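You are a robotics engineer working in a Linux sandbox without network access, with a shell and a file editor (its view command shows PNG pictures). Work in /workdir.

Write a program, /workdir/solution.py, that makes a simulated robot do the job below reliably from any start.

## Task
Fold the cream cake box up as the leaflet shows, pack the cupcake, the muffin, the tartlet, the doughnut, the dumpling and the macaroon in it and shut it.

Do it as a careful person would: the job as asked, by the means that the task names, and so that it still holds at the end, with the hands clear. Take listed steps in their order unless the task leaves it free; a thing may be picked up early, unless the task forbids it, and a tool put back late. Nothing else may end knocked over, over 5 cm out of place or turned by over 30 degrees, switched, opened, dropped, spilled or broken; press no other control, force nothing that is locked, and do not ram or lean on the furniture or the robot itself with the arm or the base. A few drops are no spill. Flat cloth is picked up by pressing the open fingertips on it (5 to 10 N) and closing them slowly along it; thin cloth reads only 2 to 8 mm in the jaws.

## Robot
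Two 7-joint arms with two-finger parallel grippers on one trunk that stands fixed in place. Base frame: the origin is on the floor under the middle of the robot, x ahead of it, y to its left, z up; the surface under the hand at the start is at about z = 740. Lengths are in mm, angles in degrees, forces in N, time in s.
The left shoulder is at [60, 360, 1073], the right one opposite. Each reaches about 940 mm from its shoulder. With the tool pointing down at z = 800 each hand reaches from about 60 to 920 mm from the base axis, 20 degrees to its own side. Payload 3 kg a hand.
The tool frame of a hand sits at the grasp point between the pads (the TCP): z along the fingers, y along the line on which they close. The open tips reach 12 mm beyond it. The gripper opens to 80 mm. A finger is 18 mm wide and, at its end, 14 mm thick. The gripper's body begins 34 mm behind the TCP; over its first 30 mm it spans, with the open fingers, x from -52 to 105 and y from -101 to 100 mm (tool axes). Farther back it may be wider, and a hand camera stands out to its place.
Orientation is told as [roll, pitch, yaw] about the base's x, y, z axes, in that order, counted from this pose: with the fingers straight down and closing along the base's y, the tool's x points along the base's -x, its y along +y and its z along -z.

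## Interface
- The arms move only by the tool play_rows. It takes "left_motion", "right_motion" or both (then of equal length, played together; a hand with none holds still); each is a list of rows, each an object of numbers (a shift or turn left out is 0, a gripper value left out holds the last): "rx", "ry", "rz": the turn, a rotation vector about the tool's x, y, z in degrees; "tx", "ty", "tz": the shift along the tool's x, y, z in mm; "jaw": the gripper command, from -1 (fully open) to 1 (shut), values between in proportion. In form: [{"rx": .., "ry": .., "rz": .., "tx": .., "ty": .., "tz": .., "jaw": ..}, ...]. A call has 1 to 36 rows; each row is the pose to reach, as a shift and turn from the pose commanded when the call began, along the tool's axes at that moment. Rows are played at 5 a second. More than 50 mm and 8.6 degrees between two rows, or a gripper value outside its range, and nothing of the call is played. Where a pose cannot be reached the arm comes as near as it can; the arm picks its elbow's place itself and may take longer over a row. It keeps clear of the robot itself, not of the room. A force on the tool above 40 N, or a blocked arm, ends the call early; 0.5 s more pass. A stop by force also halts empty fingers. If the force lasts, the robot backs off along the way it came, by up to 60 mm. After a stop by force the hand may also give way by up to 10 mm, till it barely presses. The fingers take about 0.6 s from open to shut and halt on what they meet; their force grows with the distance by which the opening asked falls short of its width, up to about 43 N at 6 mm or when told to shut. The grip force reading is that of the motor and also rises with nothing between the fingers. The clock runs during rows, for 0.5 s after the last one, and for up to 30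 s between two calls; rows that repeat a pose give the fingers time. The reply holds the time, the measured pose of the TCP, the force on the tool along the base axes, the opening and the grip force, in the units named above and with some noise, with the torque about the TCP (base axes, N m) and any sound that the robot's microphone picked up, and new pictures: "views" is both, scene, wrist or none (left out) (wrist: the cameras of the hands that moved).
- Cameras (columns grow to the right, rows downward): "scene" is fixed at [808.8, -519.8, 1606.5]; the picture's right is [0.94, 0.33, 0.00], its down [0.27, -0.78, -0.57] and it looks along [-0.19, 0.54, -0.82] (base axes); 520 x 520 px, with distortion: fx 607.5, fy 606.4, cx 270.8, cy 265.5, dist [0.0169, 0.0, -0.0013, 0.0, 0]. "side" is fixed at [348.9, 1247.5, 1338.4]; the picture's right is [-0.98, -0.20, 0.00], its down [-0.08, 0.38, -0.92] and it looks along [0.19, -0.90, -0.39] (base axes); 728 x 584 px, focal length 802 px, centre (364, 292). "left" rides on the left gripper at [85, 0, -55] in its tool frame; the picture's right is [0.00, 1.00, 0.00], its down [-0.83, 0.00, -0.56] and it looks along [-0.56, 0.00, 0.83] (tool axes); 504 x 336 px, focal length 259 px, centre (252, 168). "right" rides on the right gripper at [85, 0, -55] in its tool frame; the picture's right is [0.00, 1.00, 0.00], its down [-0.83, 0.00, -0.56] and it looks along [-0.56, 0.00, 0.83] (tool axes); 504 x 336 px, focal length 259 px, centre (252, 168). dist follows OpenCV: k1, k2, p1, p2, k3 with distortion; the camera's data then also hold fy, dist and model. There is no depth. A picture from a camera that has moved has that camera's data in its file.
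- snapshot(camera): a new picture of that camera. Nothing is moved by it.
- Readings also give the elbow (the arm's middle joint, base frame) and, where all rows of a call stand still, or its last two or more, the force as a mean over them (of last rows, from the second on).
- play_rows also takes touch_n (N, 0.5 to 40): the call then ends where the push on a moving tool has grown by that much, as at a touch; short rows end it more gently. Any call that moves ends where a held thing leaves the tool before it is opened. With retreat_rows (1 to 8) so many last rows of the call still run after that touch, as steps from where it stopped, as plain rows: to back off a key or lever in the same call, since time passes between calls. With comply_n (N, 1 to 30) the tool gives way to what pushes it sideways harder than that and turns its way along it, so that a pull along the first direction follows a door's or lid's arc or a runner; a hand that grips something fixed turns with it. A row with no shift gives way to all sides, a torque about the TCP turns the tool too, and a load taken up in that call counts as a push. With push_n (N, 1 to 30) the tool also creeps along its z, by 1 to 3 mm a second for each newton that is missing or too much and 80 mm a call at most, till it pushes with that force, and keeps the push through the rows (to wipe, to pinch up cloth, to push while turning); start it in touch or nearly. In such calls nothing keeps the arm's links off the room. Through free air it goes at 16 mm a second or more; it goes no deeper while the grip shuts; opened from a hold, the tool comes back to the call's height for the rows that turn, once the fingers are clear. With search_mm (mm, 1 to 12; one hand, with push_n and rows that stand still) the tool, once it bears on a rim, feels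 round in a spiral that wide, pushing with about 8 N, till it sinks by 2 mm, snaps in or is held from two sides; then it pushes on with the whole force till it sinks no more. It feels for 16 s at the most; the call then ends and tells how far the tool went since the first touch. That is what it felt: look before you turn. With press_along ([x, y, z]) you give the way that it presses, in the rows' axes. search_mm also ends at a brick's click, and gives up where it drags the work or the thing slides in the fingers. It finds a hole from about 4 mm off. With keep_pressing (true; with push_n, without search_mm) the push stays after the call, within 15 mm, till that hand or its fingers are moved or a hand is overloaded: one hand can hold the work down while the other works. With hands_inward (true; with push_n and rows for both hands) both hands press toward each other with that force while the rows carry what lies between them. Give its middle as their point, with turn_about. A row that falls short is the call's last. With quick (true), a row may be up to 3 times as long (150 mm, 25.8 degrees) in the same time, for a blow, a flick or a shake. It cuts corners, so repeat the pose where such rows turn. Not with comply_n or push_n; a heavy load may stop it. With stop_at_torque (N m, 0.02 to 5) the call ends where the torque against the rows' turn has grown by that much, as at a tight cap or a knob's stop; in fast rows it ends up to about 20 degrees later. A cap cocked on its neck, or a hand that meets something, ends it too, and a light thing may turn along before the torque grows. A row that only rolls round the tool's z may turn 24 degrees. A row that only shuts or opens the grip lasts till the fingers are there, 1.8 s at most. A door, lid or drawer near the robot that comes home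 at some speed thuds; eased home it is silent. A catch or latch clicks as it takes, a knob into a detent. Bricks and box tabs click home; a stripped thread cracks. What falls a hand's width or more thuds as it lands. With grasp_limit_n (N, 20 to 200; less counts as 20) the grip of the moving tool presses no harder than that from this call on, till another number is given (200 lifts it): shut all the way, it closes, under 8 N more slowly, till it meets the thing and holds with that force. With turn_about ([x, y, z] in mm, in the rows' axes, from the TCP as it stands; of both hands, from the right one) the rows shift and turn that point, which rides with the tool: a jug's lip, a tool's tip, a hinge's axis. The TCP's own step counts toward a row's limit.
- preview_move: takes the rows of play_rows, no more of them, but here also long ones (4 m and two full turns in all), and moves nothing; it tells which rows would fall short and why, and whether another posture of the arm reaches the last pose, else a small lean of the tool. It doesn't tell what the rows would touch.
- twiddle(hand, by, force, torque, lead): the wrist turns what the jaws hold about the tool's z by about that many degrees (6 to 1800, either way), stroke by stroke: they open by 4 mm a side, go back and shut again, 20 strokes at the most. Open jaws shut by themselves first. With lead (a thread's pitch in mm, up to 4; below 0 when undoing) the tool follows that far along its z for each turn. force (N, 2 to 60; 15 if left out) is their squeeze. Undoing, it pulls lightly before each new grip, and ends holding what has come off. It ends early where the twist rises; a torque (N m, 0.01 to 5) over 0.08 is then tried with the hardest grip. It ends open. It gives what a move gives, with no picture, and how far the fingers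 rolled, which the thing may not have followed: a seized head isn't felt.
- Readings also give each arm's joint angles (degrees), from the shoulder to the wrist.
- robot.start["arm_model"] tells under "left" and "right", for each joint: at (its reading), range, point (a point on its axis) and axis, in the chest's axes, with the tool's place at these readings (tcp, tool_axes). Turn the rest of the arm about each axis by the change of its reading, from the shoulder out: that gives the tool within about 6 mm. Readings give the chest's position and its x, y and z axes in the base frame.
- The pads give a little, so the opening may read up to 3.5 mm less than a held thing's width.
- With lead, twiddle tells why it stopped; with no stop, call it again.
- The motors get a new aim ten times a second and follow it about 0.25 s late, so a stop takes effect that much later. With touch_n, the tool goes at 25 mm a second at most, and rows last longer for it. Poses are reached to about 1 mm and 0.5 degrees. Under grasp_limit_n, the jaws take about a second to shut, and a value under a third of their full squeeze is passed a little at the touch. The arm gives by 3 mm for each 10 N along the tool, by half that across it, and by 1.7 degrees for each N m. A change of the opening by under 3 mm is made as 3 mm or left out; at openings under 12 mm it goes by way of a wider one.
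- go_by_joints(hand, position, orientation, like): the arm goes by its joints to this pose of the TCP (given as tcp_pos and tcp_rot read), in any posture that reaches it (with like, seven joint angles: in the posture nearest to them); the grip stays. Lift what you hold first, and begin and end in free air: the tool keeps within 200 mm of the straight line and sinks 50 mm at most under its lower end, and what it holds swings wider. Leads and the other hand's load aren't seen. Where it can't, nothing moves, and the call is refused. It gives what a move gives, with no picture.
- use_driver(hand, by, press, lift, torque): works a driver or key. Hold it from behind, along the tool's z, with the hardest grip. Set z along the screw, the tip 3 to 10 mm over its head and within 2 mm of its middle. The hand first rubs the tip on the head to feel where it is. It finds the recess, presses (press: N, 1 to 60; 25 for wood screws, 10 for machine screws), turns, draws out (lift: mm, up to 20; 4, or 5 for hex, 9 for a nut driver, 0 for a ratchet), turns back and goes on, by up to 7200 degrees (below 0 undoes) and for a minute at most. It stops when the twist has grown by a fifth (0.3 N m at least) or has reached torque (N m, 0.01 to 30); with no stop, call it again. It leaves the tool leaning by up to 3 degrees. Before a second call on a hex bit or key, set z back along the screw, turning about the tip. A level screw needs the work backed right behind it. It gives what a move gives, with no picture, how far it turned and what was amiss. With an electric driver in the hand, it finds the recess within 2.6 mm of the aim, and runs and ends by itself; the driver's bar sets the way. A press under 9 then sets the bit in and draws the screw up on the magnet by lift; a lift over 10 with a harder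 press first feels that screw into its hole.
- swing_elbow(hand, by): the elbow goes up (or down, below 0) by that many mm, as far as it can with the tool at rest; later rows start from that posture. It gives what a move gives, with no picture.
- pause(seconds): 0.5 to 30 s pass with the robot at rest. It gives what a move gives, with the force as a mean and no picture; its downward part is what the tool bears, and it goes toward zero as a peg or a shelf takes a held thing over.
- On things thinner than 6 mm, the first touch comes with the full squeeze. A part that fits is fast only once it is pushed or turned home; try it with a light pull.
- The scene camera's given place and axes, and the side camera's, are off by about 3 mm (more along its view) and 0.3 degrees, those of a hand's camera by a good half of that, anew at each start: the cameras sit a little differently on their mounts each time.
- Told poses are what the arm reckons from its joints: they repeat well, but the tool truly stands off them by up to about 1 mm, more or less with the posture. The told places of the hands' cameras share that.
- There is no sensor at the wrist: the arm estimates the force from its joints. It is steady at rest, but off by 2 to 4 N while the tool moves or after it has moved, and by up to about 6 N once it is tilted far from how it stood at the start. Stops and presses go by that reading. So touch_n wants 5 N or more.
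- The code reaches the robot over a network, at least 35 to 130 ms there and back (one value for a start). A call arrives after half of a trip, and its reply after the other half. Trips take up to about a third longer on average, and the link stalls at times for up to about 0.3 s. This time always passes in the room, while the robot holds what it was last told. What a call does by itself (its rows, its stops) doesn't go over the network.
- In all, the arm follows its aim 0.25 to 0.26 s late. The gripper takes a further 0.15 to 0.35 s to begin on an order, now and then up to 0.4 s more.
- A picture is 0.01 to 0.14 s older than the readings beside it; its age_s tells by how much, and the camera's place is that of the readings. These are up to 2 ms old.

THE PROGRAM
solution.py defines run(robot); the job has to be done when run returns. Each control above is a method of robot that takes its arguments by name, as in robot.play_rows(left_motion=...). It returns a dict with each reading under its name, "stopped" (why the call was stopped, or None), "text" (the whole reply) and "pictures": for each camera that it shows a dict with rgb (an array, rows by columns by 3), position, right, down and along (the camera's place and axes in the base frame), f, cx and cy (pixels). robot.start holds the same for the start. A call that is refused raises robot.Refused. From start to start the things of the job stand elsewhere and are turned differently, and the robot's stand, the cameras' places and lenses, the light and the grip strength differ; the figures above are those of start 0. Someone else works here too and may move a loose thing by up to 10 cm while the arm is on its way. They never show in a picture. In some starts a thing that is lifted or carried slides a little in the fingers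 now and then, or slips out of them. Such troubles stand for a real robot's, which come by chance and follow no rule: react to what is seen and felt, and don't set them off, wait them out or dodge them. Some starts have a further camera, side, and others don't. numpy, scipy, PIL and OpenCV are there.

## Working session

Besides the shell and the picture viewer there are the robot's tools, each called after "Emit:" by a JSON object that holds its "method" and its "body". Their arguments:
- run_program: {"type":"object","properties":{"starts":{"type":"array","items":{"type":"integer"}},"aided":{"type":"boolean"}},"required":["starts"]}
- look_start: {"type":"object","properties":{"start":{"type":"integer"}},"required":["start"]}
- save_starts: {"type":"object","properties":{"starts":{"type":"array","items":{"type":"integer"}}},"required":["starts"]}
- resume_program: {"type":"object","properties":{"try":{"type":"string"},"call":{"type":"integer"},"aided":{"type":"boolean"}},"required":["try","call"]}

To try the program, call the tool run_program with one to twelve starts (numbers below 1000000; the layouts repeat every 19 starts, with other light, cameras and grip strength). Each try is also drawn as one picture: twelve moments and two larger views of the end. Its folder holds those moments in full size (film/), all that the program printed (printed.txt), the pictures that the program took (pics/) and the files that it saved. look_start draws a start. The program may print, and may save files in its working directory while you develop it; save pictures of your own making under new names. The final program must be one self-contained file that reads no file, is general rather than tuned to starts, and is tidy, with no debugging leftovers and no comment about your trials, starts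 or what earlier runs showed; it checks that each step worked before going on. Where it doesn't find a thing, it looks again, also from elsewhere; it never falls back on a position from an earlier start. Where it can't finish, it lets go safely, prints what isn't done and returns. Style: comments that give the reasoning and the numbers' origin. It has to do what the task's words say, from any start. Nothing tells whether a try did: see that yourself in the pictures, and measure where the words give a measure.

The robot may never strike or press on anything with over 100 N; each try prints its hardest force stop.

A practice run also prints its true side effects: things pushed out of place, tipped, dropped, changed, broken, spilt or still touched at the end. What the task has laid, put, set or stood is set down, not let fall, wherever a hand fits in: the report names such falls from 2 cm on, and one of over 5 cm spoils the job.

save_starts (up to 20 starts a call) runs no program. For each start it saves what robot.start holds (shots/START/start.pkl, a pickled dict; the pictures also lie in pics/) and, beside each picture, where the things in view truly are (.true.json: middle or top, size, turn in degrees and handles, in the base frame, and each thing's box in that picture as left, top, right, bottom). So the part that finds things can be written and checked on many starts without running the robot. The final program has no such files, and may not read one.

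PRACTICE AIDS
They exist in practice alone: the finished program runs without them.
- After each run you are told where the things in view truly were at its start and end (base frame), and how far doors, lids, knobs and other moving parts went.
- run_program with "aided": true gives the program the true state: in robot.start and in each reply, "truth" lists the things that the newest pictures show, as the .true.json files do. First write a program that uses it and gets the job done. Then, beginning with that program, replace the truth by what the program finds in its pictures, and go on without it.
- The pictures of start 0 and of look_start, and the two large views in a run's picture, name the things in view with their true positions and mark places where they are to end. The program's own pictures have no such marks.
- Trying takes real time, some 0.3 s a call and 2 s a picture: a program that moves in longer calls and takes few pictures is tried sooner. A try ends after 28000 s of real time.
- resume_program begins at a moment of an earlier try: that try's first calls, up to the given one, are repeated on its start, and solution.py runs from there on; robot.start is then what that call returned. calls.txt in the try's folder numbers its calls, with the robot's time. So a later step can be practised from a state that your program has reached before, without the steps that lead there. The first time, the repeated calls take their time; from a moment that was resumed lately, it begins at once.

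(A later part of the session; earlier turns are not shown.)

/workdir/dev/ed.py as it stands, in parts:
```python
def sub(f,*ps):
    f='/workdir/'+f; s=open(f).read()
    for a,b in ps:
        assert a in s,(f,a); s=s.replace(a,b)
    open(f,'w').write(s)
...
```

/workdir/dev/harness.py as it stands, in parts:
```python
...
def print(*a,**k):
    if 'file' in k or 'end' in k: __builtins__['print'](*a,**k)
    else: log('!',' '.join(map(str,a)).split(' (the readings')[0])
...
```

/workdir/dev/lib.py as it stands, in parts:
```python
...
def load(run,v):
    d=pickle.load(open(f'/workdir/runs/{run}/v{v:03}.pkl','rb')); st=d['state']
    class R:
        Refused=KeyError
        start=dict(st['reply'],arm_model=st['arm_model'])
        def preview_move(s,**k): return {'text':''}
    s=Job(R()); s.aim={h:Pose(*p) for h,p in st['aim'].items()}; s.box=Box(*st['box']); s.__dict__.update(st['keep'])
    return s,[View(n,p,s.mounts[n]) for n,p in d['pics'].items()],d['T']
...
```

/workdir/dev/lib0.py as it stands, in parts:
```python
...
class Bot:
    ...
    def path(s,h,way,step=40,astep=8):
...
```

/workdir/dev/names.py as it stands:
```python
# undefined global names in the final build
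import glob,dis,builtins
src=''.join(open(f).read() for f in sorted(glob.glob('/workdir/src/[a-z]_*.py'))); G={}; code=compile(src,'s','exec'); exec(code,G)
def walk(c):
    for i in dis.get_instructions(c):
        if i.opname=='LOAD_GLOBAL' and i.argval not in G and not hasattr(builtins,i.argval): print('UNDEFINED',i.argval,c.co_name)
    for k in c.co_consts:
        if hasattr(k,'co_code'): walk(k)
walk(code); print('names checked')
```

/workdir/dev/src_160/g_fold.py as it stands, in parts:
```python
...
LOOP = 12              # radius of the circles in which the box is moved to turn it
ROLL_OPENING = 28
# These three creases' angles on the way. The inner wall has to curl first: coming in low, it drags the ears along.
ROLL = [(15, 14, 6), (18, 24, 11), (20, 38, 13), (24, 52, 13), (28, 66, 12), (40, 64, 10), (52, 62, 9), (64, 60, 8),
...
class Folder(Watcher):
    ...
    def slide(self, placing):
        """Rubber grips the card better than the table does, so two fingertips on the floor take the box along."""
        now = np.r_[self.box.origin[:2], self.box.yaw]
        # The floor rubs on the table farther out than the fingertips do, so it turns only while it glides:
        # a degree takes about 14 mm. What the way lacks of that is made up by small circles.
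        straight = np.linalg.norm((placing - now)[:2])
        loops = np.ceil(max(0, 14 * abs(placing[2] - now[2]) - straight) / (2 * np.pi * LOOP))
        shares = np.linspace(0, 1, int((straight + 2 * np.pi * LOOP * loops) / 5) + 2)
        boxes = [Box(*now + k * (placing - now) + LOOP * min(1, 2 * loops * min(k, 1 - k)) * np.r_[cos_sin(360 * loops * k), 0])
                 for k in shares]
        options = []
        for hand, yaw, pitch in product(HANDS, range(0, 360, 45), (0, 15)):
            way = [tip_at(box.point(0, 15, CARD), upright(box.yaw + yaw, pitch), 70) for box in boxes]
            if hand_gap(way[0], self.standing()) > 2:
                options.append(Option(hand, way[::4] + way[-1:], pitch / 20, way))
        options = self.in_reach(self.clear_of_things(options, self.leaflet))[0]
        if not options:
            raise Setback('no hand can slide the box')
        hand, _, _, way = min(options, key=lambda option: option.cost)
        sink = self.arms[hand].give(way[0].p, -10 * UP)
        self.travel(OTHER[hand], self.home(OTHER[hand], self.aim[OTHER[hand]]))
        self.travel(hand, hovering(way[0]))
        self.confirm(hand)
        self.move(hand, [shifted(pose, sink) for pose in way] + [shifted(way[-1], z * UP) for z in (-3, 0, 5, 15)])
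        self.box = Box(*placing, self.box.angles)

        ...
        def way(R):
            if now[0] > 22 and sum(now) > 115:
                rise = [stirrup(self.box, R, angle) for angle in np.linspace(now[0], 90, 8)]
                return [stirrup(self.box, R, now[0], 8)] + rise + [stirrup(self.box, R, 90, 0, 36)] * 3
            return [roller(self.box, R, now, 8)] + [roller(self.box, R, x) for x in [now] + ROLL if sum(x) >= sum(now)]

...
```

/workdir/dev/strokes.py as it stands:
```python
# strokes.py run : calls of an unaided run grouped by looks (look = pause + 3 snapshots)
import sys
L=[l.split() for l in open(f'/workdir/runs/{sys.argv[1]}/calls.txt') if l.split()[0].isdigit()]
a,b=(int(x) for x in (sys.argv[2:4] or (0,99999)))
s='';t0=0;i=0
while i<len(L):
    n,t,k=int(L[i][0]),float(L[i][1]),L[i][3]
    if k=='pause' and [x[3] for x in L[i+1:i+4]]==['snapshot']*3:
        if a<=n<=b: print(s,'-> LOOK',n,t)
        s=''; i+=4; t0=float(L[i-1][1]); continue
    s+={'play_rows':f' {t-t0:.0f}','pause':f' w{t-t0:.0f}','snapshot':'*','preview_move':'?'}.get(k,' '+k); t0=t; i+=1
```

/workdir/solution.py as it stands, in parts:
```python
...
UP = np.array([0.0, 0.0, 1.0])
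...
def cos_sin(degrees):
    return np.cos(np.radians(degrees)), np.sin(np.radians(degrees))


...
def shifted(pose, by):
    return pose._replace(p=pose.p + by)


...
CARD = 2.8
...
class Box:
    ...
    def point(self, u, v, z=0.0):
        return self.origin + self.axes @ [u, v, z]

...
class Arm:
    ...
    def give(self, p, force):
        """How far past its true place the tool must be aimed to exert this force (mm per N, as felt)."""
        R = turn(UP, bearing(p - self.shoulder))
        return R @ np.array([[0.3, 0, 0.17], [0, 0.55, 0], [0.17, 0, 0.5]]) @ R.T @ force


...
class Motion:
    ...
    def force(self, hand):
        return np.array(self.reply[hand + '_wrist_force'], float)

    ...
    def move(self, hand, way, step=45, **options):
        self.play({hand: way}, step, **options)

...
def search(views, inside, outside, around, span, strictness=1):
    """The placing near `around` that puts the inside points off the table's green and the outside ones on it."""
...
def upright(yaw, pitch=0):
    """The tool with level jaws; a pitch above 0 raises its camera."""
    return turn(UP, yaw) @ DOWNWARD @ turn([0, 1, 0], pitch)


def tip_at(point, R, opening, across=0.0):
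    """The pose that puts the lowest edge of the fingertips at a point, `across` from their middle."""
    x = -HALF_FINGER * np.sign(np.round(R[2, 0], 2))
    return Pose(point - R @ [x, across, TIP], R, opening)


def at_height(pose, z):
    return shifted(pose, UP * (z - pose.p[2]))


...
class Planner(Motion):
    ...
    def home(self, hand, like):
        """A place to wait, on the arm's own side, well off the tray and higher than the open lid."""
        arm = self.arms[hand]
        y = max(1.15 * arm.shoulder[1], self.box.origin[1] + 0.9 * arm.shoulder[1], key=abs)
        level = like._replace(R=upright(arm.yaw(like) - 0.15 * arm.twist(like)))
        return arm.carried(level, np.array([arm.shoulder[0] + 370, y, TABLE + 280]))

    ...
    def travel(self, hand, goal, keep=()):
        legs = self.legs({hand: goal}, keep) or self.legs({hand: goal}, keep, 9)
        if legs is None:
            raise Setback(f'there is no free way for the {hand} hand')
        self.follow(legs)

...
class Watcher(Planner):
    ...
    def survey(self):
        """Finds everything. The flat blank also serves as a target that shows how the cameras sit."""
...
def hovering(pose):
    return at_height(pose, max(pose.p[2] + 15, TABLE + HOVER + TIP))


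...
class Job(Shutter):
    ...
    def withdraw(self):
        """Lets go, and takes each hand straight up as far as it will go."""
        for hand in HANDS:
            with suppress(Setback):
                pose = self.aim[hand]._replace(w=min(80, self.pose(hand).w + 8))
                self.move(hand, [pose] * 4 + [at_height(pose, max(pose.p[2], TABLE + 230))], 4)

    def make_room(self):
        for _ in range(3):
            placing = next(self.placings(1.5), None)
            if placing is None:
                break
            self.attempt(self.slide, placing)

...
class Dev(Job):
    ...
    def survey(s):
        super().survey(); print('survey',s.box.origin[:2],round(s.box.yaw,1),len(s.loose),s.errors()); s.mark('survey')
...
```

```bash
cd /workdir && sed -n '/^== 4/,/^== 5/p' runs/163_start5063/log.txt | cut -c1-260; python3 dev/strokes.py 163_start5063 400 999; echo; python3 dev/strokes.py 160_start5061 0 560 | sed -E 's/\?{4,}/?…/g'; python3 - <<'E'
import pickle
for m in pickle.load(open('/workdir/runs/163_start5063/marks.pkl','rb')): print(m['reply']['left_joint angles'],m['reply']['right_joint angles'])
E
```

```text
== 4 fold_front 
 confirm v9 [0. 0.] 0.0 
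  TXT ['stopped in row 16 (left hand): the force on the tool passed its limit at 40 N (the readings are from after the stop); the commanded pose is now the measured one']
  RECKON left [ 1.3 -7.8  5.4] 0.7
  RECKON right [-0.6 -1.2 -2.3] 0.2
  l 1036.1 [-1.6 15.3 15.2] e [ 30.  -43.  -14.6] F [-0.6  0.5  1.7] w 70.4 0.1 | oF [-0.7 -0.  -1.7]
! Setback: stopped in row 16 (left hand): the force on the tool passed its limit at 40 N
4 fold_front  t1047 v10:  real 329
== 5 fold_front 
??????? 4 4 4????? 8 3 1? 8 5 8 8 4 -> LOOK 415 799.4
?????????????????????? 4 4 3? 5 3 -> LOOK 447 828.8
??????????????????????????????????????? 6? 4** 8 6? 4 6 -> LOOK 500 923.3
??????????????? 5 4 4? 3 1** 3 2 1 1 3 w4 2 1 2? 4 5 -> LOOK 539 974.8
?? 3 4? 3 1** 3 2 2 3 w4 2 1 2? 4 4 -> LOOK 563 1016.3
??? 6? 4** 4? 4 6 -> LOOK 579 1047.1
??? 6? 4** 8 8 1? 4 6 -> LOOK 597 1090.7
?? 3 3? 3 1** 2 4 2 1 2 1 1 1 1 1 1 1 1 1 3 3 4 3 2 4 2? 3 4 -> LOOK 634 1153.2

? 3 3 -> LOOK 4 11.2
? 4 4 -> LOOK 11 20.7
? 5? 4** 8 8 5? 4 5 -> LOOK 27 72.5
? 5? 3** 8 8 8 2? 4 6 -> LOOK 44 120.3
? 6? 4** 8 6? 4 6 -> LOOK 59 157.7
?? 4 3? 3 1** 3 2 1 1 4 w4 2 1 1?? 4 5 -> LOOK 85 201.9
?? 4 4? 3 1** 3 2 1 1 3 w4 2 1 2? 4 4 -> LOOK 110 248.0
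?? 6 4? 3 1** 8 5 2 w6 2 1? 6 4 -> LOOK 132 300.4
?… 4 7? 3 1** 8 5 1 w6 2 2? 5 4 -> LOOK 164 355.3
?? 3 4? 3 1** 2 5 w5 1 2? 3 3 -> LOOK 185 392.5
?? 3 3? 3 1** 2 6 w5 2 2? 4 4 -> LOOK 206 430.8
?? 3 3? 3 1** 2 6 w5 1 2? 3 3 -> LOOK 227 467.8
?? 3 3? 3 1** 2 6 w5 2 2? 4 3 -> LOOK 248 509.7
?… 6? 4** 6? 4 6 -> LOOK 276 555.8
?… 6 5 6?… 6? 2** 8 2? 4 4 -> LOOK 377 707.0
?? 3 4? 3 1** 3 2 1 2 1? 4 4 -> LOOK 398 740.0
??? 2? 4** 8 4? 2 4 -> LOOK 415 771.8
?? 3 4? 3 1** 3 1 1 3 w4 2 1 2? 4 4 -> LOOK 439 812.7
??? 6? 4** 4? 4 6 -> LOOK 455 842.8
??? 6? 4** 4? 4 6 -> LOOK 471 872.9
??? 6? 4** 6? 4 6 -> LOOK 487 905.0
?? 3 4? 3 1** 2 4 2 1 1 2 1 1 1 1 1 1 1 1 2 3 4 3 2 4 2? 3 4 -> LOOK 524 967.3
? 6? 4** 7? 4 5 -> LOOK 538 997.4
?? 7 3? 3 1** 3 8 1 2 2? 7 4 -> LOOK 559 1042.1
[40.4, 8.8, -58.8, 127.9, 10.2, 48.1, -114.9] [5.1, 36.5, 45.2, 92.7, -28.2, 62.8, -32.1]
[44.3, 7.5, -62.7, 129.4, 8.8, 47.8, -114.4] [3.2, 36.1, 47.5, 94.8, -29.3, 62.1, -30.8]
[106.1, -6.8, -123.2, 129.1, -7.8, 47.4, -102.1] [3.0, 36.6, 47.7, 94.1, -29.9, 62.6, -31.0]
[99.4, -7.8, -116.3, 129.4, -9.5, 47.7, -100.6] [2.8, 35.7, 47.2, 95.0, -28.7, 62.0, -31.5]
[81.9, -26.2, -96.3, 128.1, -32.9, 53.6, -84.1] [2.0, 36.7, 48.8, 94.6, -30.5, 62.9, -30.2]
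[71.2, -26.2, -91.5, 131.0, -33.3, 53.2, -88.9] [5.0, 39.3, 51.6, 92.7, -33.3, 64.7, -24.7]
[73.3, -26.6, -92.5, 130.3, -33.9, 53.7, -87.8] [3.4, 39.9, 52.8, 92.8, -34.2, 64.7, -25.2]
```

```bash
cd /workdir && cat src/[a-y]_*.py > solution.py && cat >> solution.py <<'E'

def run(robot):
    j=Job(robot); j.survey(); h='left'
    rim=j.box.rim(); 
    p0=tip_at(j.box.point(0,15,CARD),upright(j.box.yaw-90,0),70)
    j.travel('right',j.home('right',j.aim['right'])); j.travel(h,hovering(p0))
    res={}
    for rep in range(3):
        for step,N in ((5,10),(3,10),(2,10),(5,6),(3,6),(8,6)):
            sink=j.arms[h].give(p0.p,-N*UP); a=0; stops=[]; F=[]
            da=np.degrees(step/20)
            at=lambda a: shifted(p0,20*np.r_[cos_sin(a-90),0]+[0,20,0])
            while a<720 and len(stops)<6:
                j.move(h,[shifted(at(a),6*UP)],6); 
                try:
                    j.move(h,[shifted(at(a),sink)]*2,2); F.append(round(j.force(h)[2]))
                    A=np.r_[a+da:720:da,720]
                    for i in range(0,len(A),36):
                        part=A[i:i+36]; j.move(h,[shifted(at(x),sink) for x in part]); a=part[-1]; F.append(round(j.force(h)[2]))
                except Setback as e:
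                    m=re.search(r'row (\d+).* at (\d+) N',str(e))
                    if not m: print(e); break
                    a=max(a+da,part[max(0,min(len(part),int(m[1]))-2)]); stops.append((round(a),int(m[2])))
                j.move(h,[at_height(j.aim[h],p0.p[2]+6)],4)
            res.setdefault((step,N),[]).append((stops,int(np.median(F))))
    for k,v in res.items(): print(k,v)
    print(j.reply['left_joint angles']); j.withdraw()
E
```

```text
(no output)
```

Emit:
{"method": "run_program", "body": {"starts": [5061,5057], "aided": true}}

```text
start 5061: the program ran to its end; ended at 416 s after 127 calls; force stops 2, the hardest at 40 N; side effects: none; picture: runs/164_start5061/film.png
truly, at the start (base frame, mm): cream cake box middle [522.0, 244.0, 741.0], turned 43.0 degrees; cupcake middle [667.0, -93.0, 754.0], turned -30.0 degrees; cream cake box inside top [521.0, 246.0, 743.0], turned 43.0 degrees; muffin middle [632.0, 31.0, 755.0], turned 93.0 degrees; tartlet middle [407.0, 65.0, 752.0], turned 75.0 degrees; doughnut middle [481.0, -40.0, 754.0], turned 144.0 degrees; dumpling middle [573.0, -199.0, 755.0], turned 93.0 degrees; macaroon middle [563.0, -18.0, 755.0], turned -63.0 degrees; cream cake box back wall middle [455.0, 316.0, 741.0], turned to -0.0 degrees (shut 90.0, open 0.0); cream cake box right side middle [610.0, 327.0, 741.0], turned to 0.0 degrees (shut 90.0, open 0.0); cream cake box right back ear middle [543.0, 398.0, 741.0], turned to 0.0 degrees (shut 90.0, open 0.0); cream cake box front wall middle [589.0, 173.0, 741.0], turned to -0.0 degrees (shut 90.0, open 0.0); cream cake box left side middle [434.0, 162.0, 741.0], turned to 0.0 degrees (shut 90.0, open 0.0); cream cake box lid middle [391.0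, 384.0, 741.0], turned to -0.0 degrees (shut 90.0, open 0.0); cream cake box left back ear middle [367.0, 233.0, 741.0], turned to 0.0 degrees (shut 90.0, open 0.0); cream cake box wall top middle [606.0, 155.0, 741.0], turned to -0.0 degrees (shut 90.0, open 0.0)
truly, at the end (base frame, mm): cream cake box middle [494.0, 191.0, 742.0], turned 47.0 degrees; cupcake middle [667.0, -93.0, 754.0], turned -30.0 degrees; cream cake box inside top [493.0, 192.0, 743.0], turned 47.0 degrees; muffin middle [632.0, 31.0, 755.0], turned 93.0 degrees; tartlet middle [399.0, 55.0, 752.0], turned 63.0 degrees; doughnut middle [481.0, -40.0, 754.0], turned 144.0 degrees; dumpling middle [573.0, -199.0, 755.0], turned 93.0 degrees; macaroon middle [563.0, -18.0, 755.0], turned -63.0 degrees; cream cake box right side middle [576.0, 279.0, 741.0], turned to -0.0 degrees (shut 90.0, open 0.0); cream cake box back wall middle [422.0, 257.0, 742.0], turned to -0.0 degrees (shut 90.0, open 0.0); cream cake box right back ear middle [504.0, 345.0, 742.0], turned to 0.1 degrees (shut 90.0, open 0.0); cream cake box front wall middle [566.0, 124.0, 742.0], turned to 0.0 degrees (shut 90.0, open 0.0); cream cake box right front ear middle [649.0, 211.0, 742.0], turned to 0.0 degrees (shut 90.0, open 0.0); cream cake box wall top middle [585.0, 107.0, 742.0], turned to -0.0 degrees (shut 90.0, open 0.0); cream cake box lid middle [353.0, 320.0, 741.0], turned to -0.0 degrees (shut 90.0, open 0.0); cream cake box right lid wing middle [426.0, 404.0, 742.0], turned to 0.0 degrees (shut 90.0, open 0.0)
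truly, parts that move: cream cake box back wall turns from 90 (shut) to 0 (open) degrees: -0 at the start, -0 to -0 on the way, -0 at the end; cream cake box right side turns from 90 (shut) to 0 (open) degrees: 0 at the start, 0 to 0 on the way, -0 at the end; cream cake box right back ear turns from 90 (shut) to 0 (open) degrees: 0 at the start, 0 to 0.1 on the way, 0.1 at the end; cream cake box front wall turns from 90 (shut) to 0 (open) degrees: -0 at the start, -0 to -0 on the way, 0 at the end; cream cake box left side turns from 90 (shut) to 0 (open) degrees: 0 at the start, 0 to 0 on the way, 0 at the end; cream cake box lid turns from 90 (shut) to 0 (open) degrees: -0 at the start, -0 to -0 on the way, -0 at the end; cream cake box left back ear turns from 90 (shut) to 0 (open) degrees: 0 at the start, 0 to 0.1 on the way, 0.1 at the end; cream cake box wall top turns from 90 (shut) to 0 (open) degrees: -0 at the start, -0 to -0 on the way, -0 at the end
(5, 10) [([], 13), ([], 13), ([(301, 40)], 13)]
(3, 10) [([], 13), ([], 13), ([], 15)]
(2, 10) [([], 13), ([], 12), ([], 14)]
(5, 6) [([], 8), ([], 9), ([], 9)]
(3, 6) [([], 11), ([], 9), ([], 11)]
(8, 6) [([], 9), ([(481, 40)], 9), ([], 14)]
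[27.4, 25.9, -10.6, 141.4, 19.8, 13.8, -48.2]

start 5057: the program ran to its end; ended at 409 s after 120 calls; force stops 0; side effects: none; picture: runs/164_start5057/film.png
truly, at the start (base frame, mm): cream cake box middle [700.0, 170.0, 741.0], turned -16.0 degrees; cupcake middle [646.0, -133.0, 754.0], turned 88.0 degrees; cream cake box inside top [700.0, 172.0, 743.0], turned -16.0 degrees; muffin middle [528.0, -93.0, 755.0], turned 71.0 degrees; tartlet middle [565.0, -221.0, 752.0], turned -165.0 degrees; doughnut middle [800.0, -245.0, 754.0], turned -129.0 degrees; dumpling middle [624.0, -60.0, 755.0], turned 104.0 degrees; macaroon middle [769.0, -102.0, 755.0], turned 109.0 degrees; cream cake box left side middle [584.0, 204.0, 741.0], turned to 0.0 degrees (shut 90.0, open 0.0); cream cake box back wall middle [728.0, 264.0, 741.0], turned to -0.0 degrees (shut 90.0, open 0.0); cream cake box left back ear middle [612.0, 298.0, 741.0], turned to 0.0 degrees (shut 90.0, open 0.0); cream cake box front wall middle [672.0, 76.0, 741.0], turned to -0.0 degrees (shut 90.0, open 0.0); cream cake box left front ear middle [556.0, 108.0, 741.0], turned to -0.0 degrees (shut 90.0, open 0.0); cream cake box wall top middle [665.0, 52.0, 741.0], turned to -0.0 degrees (shut 90.0, open 0.0); cream cake box inner wall middle [658.0, 29.0, 741.0], turned to 0.0 degrees (shut 90.0, open 0.0); cream cake box right side middle [816.0, 136.0, 741.0], turned to 0.0 degrees (shut 90.0, open 0.0)
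truly, at the end (base frame, mm): cream cake box middle [595.0, 150.0, 742.0], turned -21.0 degrees; cupcake middle [646.0, -133.0, 754.0], turned 88.0 degrees; cream cake box inside top [596.0, 152.0, 743.0], turned -21.0 degrees; muffin middle [528.0, -93.0, 755.0], turned 71.0 degrees; tartlet middle [565.0, -221.0, 752.0], turned -165.0 degrees; doughnut middle [800.0, -245.0, 754.0], turned -129.0 degrees; dumpling middle [624.0, -60.0, 755.0], turned 104.0 degrees; macaroon middle [769.0, -102.0, 755.0], turned 109.0 degrees; cream cake box right back ear middle [742.0, 198.0, 742.0], turned to 0.0 degrees (shut 90.0, open 0.0); cream cake box right side middle [708.0, 107.0, 742.0], turned to -0.0 degrees (shut 90.0, open 0.0); cream cake box back wall middle [630.0, 242.0, 742.0], turned to -0.0 degrees (shut 90.0, open 0.0); cream cake box right lid wing middle [768.0, 292.0, 742.0], turned to 0.0 degrees (shut 90.0, open 0.0); cream cake box lid middle [664.0, 329.0, 742.0], turned to 0.0 degrees (shut 90.0, open 0.0); cream cake box right front ear middle [672.0, 13.0, 742.0], turned to 0.0 degrees (shut 90.0, open 0.0); cream cake box front wall middle [560.0, 58.0, 742.0], turned to 0.0 degrees (shut 90.0, open 0.0); cream cake box left back ear middle [518.0, 284.0, 742.0], turned to 0.1 degrees (shut 90.0, open 0.0)
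truly, parts that move: cream cake box left side turns from 90 (shut) to 0 (open) degrees: 0 at the start, 0 to 0 on the way, 0 at the end; cream cake box back wall turns from 90 (shut) to 0 (open) degrees: -0 at the start, -0 to -0 on the way, -0 at the end; cream cake box left back ear turns from 90 (shut) to 0 (open) degrees: 0 at the start, 0 to 0.1 on the way, 0.1 at the end; cream cake box front wall turns from 90 (shut) to 0 (open) degrees: -0 at the start, -0 to -0 on the way, 0 at the end; cream cake box left front ear turns from 90 (shut) to 0 (open) degrees: -0 at the start, -0 to -0 on the way, -0 at the end; cream cake box wall top turns from 90 (shut) to 0 (open) degrees: -0 at the start, -0 to -0 on the way, 0 at the end; cream cake box inner wall turns from 90 (shut) to 0 (open) degrees: 0 at the start, 0 to 0 on the way, -0 at the end; cream cake box right side turns from 90 (shut) to 0 (open) degrees: 0 at the start, 0 to 0 on the way, -0 at the end
(5, 10) [([], 10), ([], 10), ([], 9)]
(3, 10) [([], 10), ([], 11), ([], 10)]
(2, 10) [([], 10), ([], 10), ([], 10)]
(5, 6) [([], 7), ([], 7), ([], 9)]
(3, 6) [([], 8), ([], 8), ([], 8)]
(8, 6) [([], 8), ([], 7), ([], 8)]
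[19.3, 46.6, -4.2, 97.5, 5.2, 36.0, -94.1]
```

```bash
cd /workdir && python3 - <<'E'
import sys; sys.path.insert(0,'dev')
from ed import sub
sub('src/g_fold.py',("""        shares = np.linspace(0, 1, int((straight + 2 * np.pi * LOOP * loops) / 5) + 2)
""","""        shares = np.linspace(0, 1, int((straight + 2 * np.pi * LOOP * loops) / GLIDE) + 2)
"""),("way[::4] + way[-1:]","way[::8] + way[-1:]"),
("""ROLL_OPENING = 28
""","""GLIDE = 2.5            # mm a row at which it is moved; faster, the loaded fingertips judder
ROLL_OPENING = 28
"""))
E
for r in 160_start5057 153_start5023 153_start5022; do python3 dev/strokes.py $r 0 9999 | sed -E 's/\?{4,}/?…/g' | grep -E '\? [2-4]\*\*'; echo; done
cat src/[a-y]_*.py > solution.py && cat >> solution.py <<'E'

def run(robot):
    class J(Job):
        def attempt(s,stroke,p):
            a=np.r_[s.box.origin[:2],s.box.yaw]; super().attempt(stroke,p); print(a.round(),p.round(),np.r_[s.box.origin[:2],s.box.yaw].round())
    j=J(robot); j.survey(); j.make_room(); j.withdraw()
E
```

```text
? 6? 4** 8 2? 4 5 -> LOOK 26 64.7
? 5? 4** 8 4? 4 4 -> LOOK 443 803.2

? 5? 4** 6? 4 5 -> LOOK 25 55.0
? 5? 4** 6? 4 5 -> LOOK 39 83.1
? 5? 4** 8? 4 5 -> LOOK 53 112.5
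??? 5? 4** 8 8 7? 4 6 -> LOOK 326 608.0
? 2? 4**? 2 4 -> LOOK 376 685.9
? 2? 4** 8 8 1? 3 4 -> LOOK 392 718.2

? 6? 3** 8 4? 4 6 -> LOOK 26 62.3
? 2? 3** 8 6? 2 4 -> LOOK 41 90.2
```

Emit:
{"method": "run_program", "body": {"starts": [5061,5057,5023], "aided": true}}

```text
start 5061: the program ran to its end; ended at 178 s after 55 calls; force stops 0; side effects: none; picture: runs/165_start5061/film.png
truly, at the start (base frame, mm): cream cake box middle [522.0, 244.0, 741.0], turned 43.0 degrees; cupcake middle [667.0, -93.0, 754.0], turned -30.0 degrees; cream cake box inside top [521.0, 246.0, 743.0], turned 43.0 degrees; muffin middle [632.0, 31.0, 755.0], turned 93.0 degrees; tartlet middle [407.0, 65.0, 752.0], turned 75.0 degrees; doughnut middle [481.0, -40.0, 754.0], turned 144.0 degrees; dumpling middle [573.0, -199.0, 755.0], turned 93.0 degrees; macaroon middle [563.0, -18.0, 755.0], turned -63.0 degrees; cream cake box back wall middle [455.0, 316.0, 741.0], turned to -0.0 degrees (shut 90.0, open 0.0); cream cake box right side middle [610.0, 327.0, 741.0], turned to 0.0 degrees (shut 90.0, open 0.0); cream cake box right back ear middle [543.0, 398.0, 741.0], turned to 0.0 degrees (shut 90.0, open 0.0); cream cake box front wall middle [589.0, 173.0, 741.0], turned to -0.0 degrees (shut 90.0, open 0.0); cream cake box left side middle [434.0, 162.0, 741.0], turned to 0.0 degrees (shut 90.0, open 0.0); cream cake box lid middle [391.0, 384.0, 741.0], turned to -0.0 degrees (shut 90.0, open 0.0); cream cake box left back ear middle [367.0, 233.0, 741.0], turned to 0.0 degrees (shut 90.0, open 0.0); cream cake box wall top middle [606.0, 155.0, 741.0], turned to -0.0 degrees (shut 90.0, open 0.0)
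truly, at the end (base frame, mm): cream cake box middle [481.0, 296.0, 742.0], turned -6.0 degrees; cupcake middle [667.0, -93.0, 754.0], turned -30.0 degrees; cream cake box inside top [482.0, 298.0, 743.0], turned -6.0 degrees; muffin middle [632.0, 31.0, 755.0], turned 93.0 degrees; tartlet middle [407.0, 65.0, 752.0], turned 75.0 degrees; doughnut middle [481.0, -40.0, 754.0], turned 144.0 degrees; dumpling middle [573.0, -199.0, 755.0], turned 93.0 degrees; macaroon middle [563.0, -18.0, 755.0], turned -63.0 degrees; cream cake box lid middle [501.0, 486.0, 742.0], turned to -0.0 degrees (shut 90.0, open 0.0); cream cake box lid flap middle [510.0, 574.0, 741.0], turned to 0.0 degrees (shut 90.0, open 0.0); cream cake box inner wall middle [466.0, 149.0, 742.0], turned to -0.0 degrees (shut 90.0, open 0.0); cream cake box wall top middle [469.0, 173.0, 742.0], turned to -0.0 degrees (shut 90.0, open 0.0); cream cake box front wall middle [471.0, 198.0, 742.0], turned to 0.0 degrees (shut 90.0, open 0.0); cream cake box left lid wing middle [391.0, 500.0, 742.0], turned to 0.0 degrees (shut 90.0, open 0.0); cream cake box right lid wing middle [611.0, 478.0, 742.0], turned to 0.0 degrees (shut 90.0, open 0.0); cream cake box right front ear middle [591.0, 184.0, 742.0], turned to 0.0 degrees (shut 90.0, open 0.0)
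truly, parts that move: cream cake box back wall turns from 90 (shut) to 0 (open) degrees: -0 at the start, -0 to -0 on the way, -0 at the end; cream cake box right side turns from 90 (shut) to 0 (open) degrees: 0 at the start, 0 to 0 on the way, 0 at the end; cream cake box right back ear turns from 90 (shut) to 0 (open) degrees: 0 at the start, 0 to 0.1 on the way, 0.1 at the end; cream cake box front wall turns from 90 (shut) to 0 (open) degrees: -0 at the start, -0 to -0 on the way, 0 at the end; cream cake box left side turns from 90 (shut) to 0 (open) degrees: 0 at the start, 0 to 0 on the way, 0 at the end; cream cake box lid turns from 90 (shut) to 0 (open) degrees: -0 at the start, -0 to -0 on the way, -0 at the end; cream cake box left back ear turns from 90 (shut) to 0 (open) degrees: 0 at the start, 0 to 0.1 on the way, 0.1 at the end; cream cake box wall top turns from 90 (shut) to 0 (open) degrees: -0 at the start, -0 to -0 on the way, -0 at the end
[523. 244.  43.] [483. 304.  -5.] [493. 294.  12.]
[493. 294.  12.] [493. 294. -12.] [481. 295.  -6.]

start 5057: the program ran to its end; ended at 72 s after 31 calls; force stops 0; side effects: none; picture: runs/165_start5057/film.png
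truly, at the start (base frame, mm): cream cake box middle [700.0, 170.0, 741.0], turned -16.0 degrees; cupcake middle [646.0, -133.0, 754.0], turned 88.0 degrees; cream cake box inside top [700.0, 172.0, 743.0], turned -16.0 degrees; muffin middle [528.0, -93.0, 755.0], turned 71.0 degrees; tartlet middle [565.0, -221.0, 752.0], turned -165.0 degrees; doughnut middle [800.0, -245.0, 754.0], turned -129.0 degrees; dumpling middle [624.0, -60.0, 755.0], turned 104.0 degrees; macaroon middle [769.0, -102.0, 755.0], turned 109.0 degrees; cream cake box left side middle [584.0, 204.0, 741.0], turned to 0.0 degrees (shut 90.0, open 0.0); cream cake box back wall middle [728.0, 264.0, 741.0], turned to -0.0 degrees (shut 90.0, open 0.0); cream cake box left back ear middle [612.0, 298.0, 741.0], turned to 0.0 degrees (shut 90.0, open 0.0); cream cake box front wall middle [672.0, 76.0, 741.0], turned to -0.0 degrees (shut 90.0, open 0.0); cream cake box left front ear middle [556.0, 108.0, 741.0], turned to -0.0 degrees (shut 90.0, open 0.0); cream cake box wall top middle [665.0, 52.0, 741.0], turned to -0.0 degrees (shut 90.0, open 0.0); cream cake box inner wall middle [658.0, 29.0, 741.0], turned to 0.0 degrees (shut 90.0, open 0.0); cream cake box right side middle [816.0, 136.0, 741.0], turned to 0.0 degrees (shut 90.0, open 0.0)
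truly, at the end (base frame, mm): cream cake box middle [651.0, 184.0, 742.0], turned -15.0 degrees; cupcake middle [646.0, -133.0, 754.0], turned 88.0 degrees; cream cake box inside top [652.0, 186.0, 743.0], turned -15.0 degrees; muffin middle [528.0, -93.0, 755.0], turned 71.0 degrees; tartlet middle [565.0, -221.0, 752.0], turned -165.0 degrees; doughnut middle [800.0, -245.0, 754.0], turned -129.0 degrees; dumpling middle [624.0, -60.0, 755.0], turned 104.0 degrees; macaroon middle [769.0, -102.0, 755.0], turned 109.0 degrees; cream cake box left lid wing middle [593.0, 400.0, 742.0], turned to 0.0 degrees (shut 90.0, open 0.0); cream cake box inner wall middle [614.0, 41.0, 742.0], turned to -0.0 degrees (shut 90.0, open 0.0); cream cake box lid middle [699.0, 369.0, 742.0], turned to 0.0 degrees (shut 90.0, open 0.0); cream cake box wall top middle [620.0, 65.0, 742.0], turned to -0.0 degrees (shut 90.0, open 0.0); cream cake box lid flap middle [722.0, 455.0, 741.0], turned to 0.0 degrees (shut 90.0, open 0.0); cream cake box front wall middle [626.0, 89.0, 742.0], turned to 0.0 degrees (shut 90.0, open 0.0); cream cake box right front ear middle [742.0, 56.0, 742.0], turned to 0.0 degrees (shut 90.0, open 0.0); cream cake box left back ear middle [559.0, 309.0, 742.0], turned to 0.0 degrees (shut 90.0, open 0.0)
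truly, parts that move: cream cake box left side turns from 90 (shut) to 0 (open) degrees: 0 at the start, 0 to 0 on the way, 0 at the end; cream cake box back wall turns from 90 (shut) to 0 (open) degrees: -0 at the start, -0 to -0 on the way, -0 at the end; cream cake box left back ear turns from 90 (shut) to 0 (open) degrees: 0 at the start, 0 to 0 on the way, 0 at the end; cream cake box front wall turns from 90 (shut) to 0 (open) degrees: -0 at the start, -0 to -0 on the way, 0 at the end; cream cake box left front ear turns from 90 (shut) to 0 (open) degrees: -0 at the start, -0 to -0 on the way, 0 at the end; cream cake box wall top turns from 90 (shut) to 0 (open) degrees: -0 at the start, -0 to -0 on the way, -0 at the end; cream cake box inner wall turns from 90 (shut) to 0 (open) degrees: 0 at the start, 0 to 0 on the way, -0 at the end; cream cake box right side turns from 90 (shut) to 0 (open) degrees: 0 at the start, 0 to 0 on the way, 0 at the end
[699. 169. -16.] [639. 189.  -8.] [651. 183. -15.]

start 5023: the program ran to its end; ended at 162 s after 53 calls; force stops 1, the hardest at 40 N; side effects: none; picture: runs/165_start5023/film.png
truly, at the start (base frame, mm): cream cake box middle [522.0, 244.0, 741.0], turned 43.0 degrees; cupcake middle [667.0, -93.0, 754.0], turned -30.0 degrees; cream cake box inside top [521.0, 246.0, 743.0], turned 43.0 degrees; muffin middle [632.0, 32.0, 755.0], turned 93.0 degrees; tartlet middle [407.0, 65.0, 752.0], turned 75.0 degrees; doughnut middle [481.0, -40.0, 754.0], turned 144.0 degrees; dumpling middle [573.0, -198.0, 755.0], turned 93.0 degrees; macaroon middle [563.0, -18.0, 755.0], turned -63.0 degrees; cream cake box right side middle [610.0, 327.0, 741.0], turned to 0.0 degrees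 (shut 90.0, open 0.0); cream cake box right front ear middle [678.0, 254.0, 741.0], turned to -0.0 degrees (shut 90.0, open 0.0); leaflet middle [827.0, 243.0, 873.0], turned -104.0 degrees; cream cake box right back ear middle [543.0, 398.0, 741.0], turned to 0.0 degrees (shut 90.0, open 0.0); cream cake box front wall middle [589.0, 173.0, 741.0], turned to -0.0 degrees (shut 90.0, open 0.0); cream cake box wall top middle [606.0, 155.0, 741.0], turned to -0.0 degrees (shut 90.0, open 0.0); cream cake box back wall middle [455.0, 316.0, 741.0], turned to -0.0 degrees (shut 90.0, open 0.0); cream cake box inner wall middle [623.0, 137.0, 741.0], turned to 0.0 degrees (shut 90.0, open 0.0)
truly, at the end (base frame, mm): cream cake box middle [493.0, 303.0, 742.0], turned -4.0 degrees; cupcake middle [667.0, -93.0, 754.0], turned -30.0 degrees; cream cake box inside top [493.0, 304.0, 743.0], turned -4.0 degrees; muffin middle [632.0, 32.0, 755.0], turned 93.0 degrees; tartlet middle [407.0, 65.0, 752.0], turned 75.0 degrees; doughnut middle [481.0, -40.0, 754.0], turned 144.0 degrees; dumpling middle [573.0, -198.0, 755.0], turned 93.0 degrees; macaroon middle [563.0, -18.0, 755.0], turned -63.0 degrees; cream cake box lid middle [506.0, 494.0, 742.0], turned to 0.0 degrees (shut 90.0, open 0.0); cream cake box lid flap middle [513.0, 582.0, 741.0], turned to 0.0 degrees (shut 90.0, open 0.0); cream cake box inner wall middle [483.0, 156.0, 742.0], turned to -0.0 degrees (shut 90.0, open 0.0); cream cake box wall top middle [484.0, 180.0, 742.0], turned to -0.0 degrees (shut 90.0, open 0.0); cream cake box front wall middle [486.0, 205.0, 742.0], turned to 0.0 degrees (shut 90.0, open 0.0); cream cake box left lid wing middle [396.0, 504.0, 742.0], turned to 0.0 degrees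 (shut 90.0, open 0.0); cream cake box right lid wing middle [617.0, 489.0, 742.0], turned to 0.0 degrees (shut 90.0, open 0.0); cream cake box back wall middle [500.0, 401.0, 742.0], turned to -0.0 degrees (shut 90.0, open 0.0)
truly, parts that move: cream cake box right side turns from 90 (shut) to 0 (open) degrees: 0 at the start, 0 to 0 on the way, 0 at the end; cream cake box right front ear turns from 90 (shut) to 0 (open) degrees: -0 at the start, -0 to -0 on the way, -0 at the end; cream cake box right back ear turns from 90 (shut) to 0 (open) degrees: 0 at the start, 0 to 0.1 on the way, 0.1 at the end; cream cake box front wall turns from 90 (shut) to 0 (open) degrees: -0 at the start, -0 to -0 on the way, 0 at the end; cream cake box wall top turns from 90 (shut) to 0 (open) degrees: -0 at the start, -0 to -0 on the way, -0 at the end; cream cake box back wall turns from 90 (shut) to 0 (open) degrees: -0 at the start, -0 to -0 on the way, -0 at the end; cream cake box inner wall turns from 90 (shut) to 0 (open) degrees: 0 at the start, 0 to 0 on the way, -0 at the end; cream cake box left back ear turns from 90 (shut) to 0 (open) degrees: 0 at the start, 0 to 0.1 on the way, 0.1 at the end
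Setback: stopped in row 33 (left hand): the force on the tool passed its limit at 40 N (the readings are from after the stop); the commanded pose is now the measured one
[524. 243.  43.] [484. 303.  -5.] [510. 265.  21.]
[510. 265.  21.] [490. 305. -11.] [494. 302.  -4.]
```

```bash
cd /workdir && python3 - <<'E'
import sys; sys.path.insert(0,'dev')
from ed import sub
sub('src/g_fold.py',("# mm a row at which it is moved; faster, the loaded fingertips judder","# mm a row at which it is moved: jolts on the pressing fingertips grow with speed"))
E
dev/final.sh && python3 dev/names.py; diff dev/solution_160.py solution.py; rm -rf dev/src_166; cp -r src dev/src_166; cp solution.py dev/solution_166.py
```

```text
1864 solution.py
names checked
315a316
>         self.blocked = None                 # a hand whose arm has been blocked and hasn't got away yet
394a396,397
>             if blocked := re.search(r'(\w+) hand\): the arm was blocked', trouble):
>                 self.blocked = blocked[1]
820c823
<         To get out of a tight spot, the margins are cut by `pinch` mm."""
---
>         To get out of a tight spot, the margins are cut by `pinch` mm, and a blocked arm waits for the other one."""
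822c825,826
<         for aside, order in product([()] + [(hand,) for hand in free] + list(permutations(free, 2)), permutations(goals)):
---
>         orders = permutations(sorted(goals, key=lambda hand: hand == self.blocked))
>         for aside, order in product([()] + [(hand,) for hand in free] + list(permutations(free, 2)), orders):
837c841,842
<         """The arms lag and cut corners, so they dwell after rising and before coming down."""
---
>         """The arms lag and cut corners, so they dwell after rising and before coming down. If they have
>         come so close that one was blocked, they part slowly."""
840c845,846
<             self.move(hand, way[:-1][:1] + way[:-1] + [top] * 2 + self.rows(hand, way[-1:], 22, top))
---
>             self.move(hand, way[:-1][:1] + way[:-1] + [top] * 2 + self.rows(hand, way[-1:], 22, top), 4 if self.blocked else 45)
>         self.blocked = None
1014a1021
> GLIDE = 2.5            # mm a row at which it is moved: jolts on the pressing fingertips grow with speed
1170c1177
<         shares = np.linspace(0, 1, int((straight + 2 * np.pi * LOOP * loops) / 5) + 2)
---
>         shares = np.linspace(0, 1, int((straight + 2 * np.pi * LOOP * loops) / GLIDE) + 2)
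1177c1184
<                 options.append(Option(hand, way[::4] + way[-1:], pitch / 20, way))
---
>                 options.append(Option(hand, way[::8] + way[-1:], pitch / 20, way))
1805c1812
<                 self.move(hand, [pose] * 4 + [at_height(pose, max(pose.p[2], TABLE + 230))], 10)
---
>                 self.move(hand, [pose] * 4 + [at_height(pose, max(pose.p[2], TABLE + 230))], 4)
```

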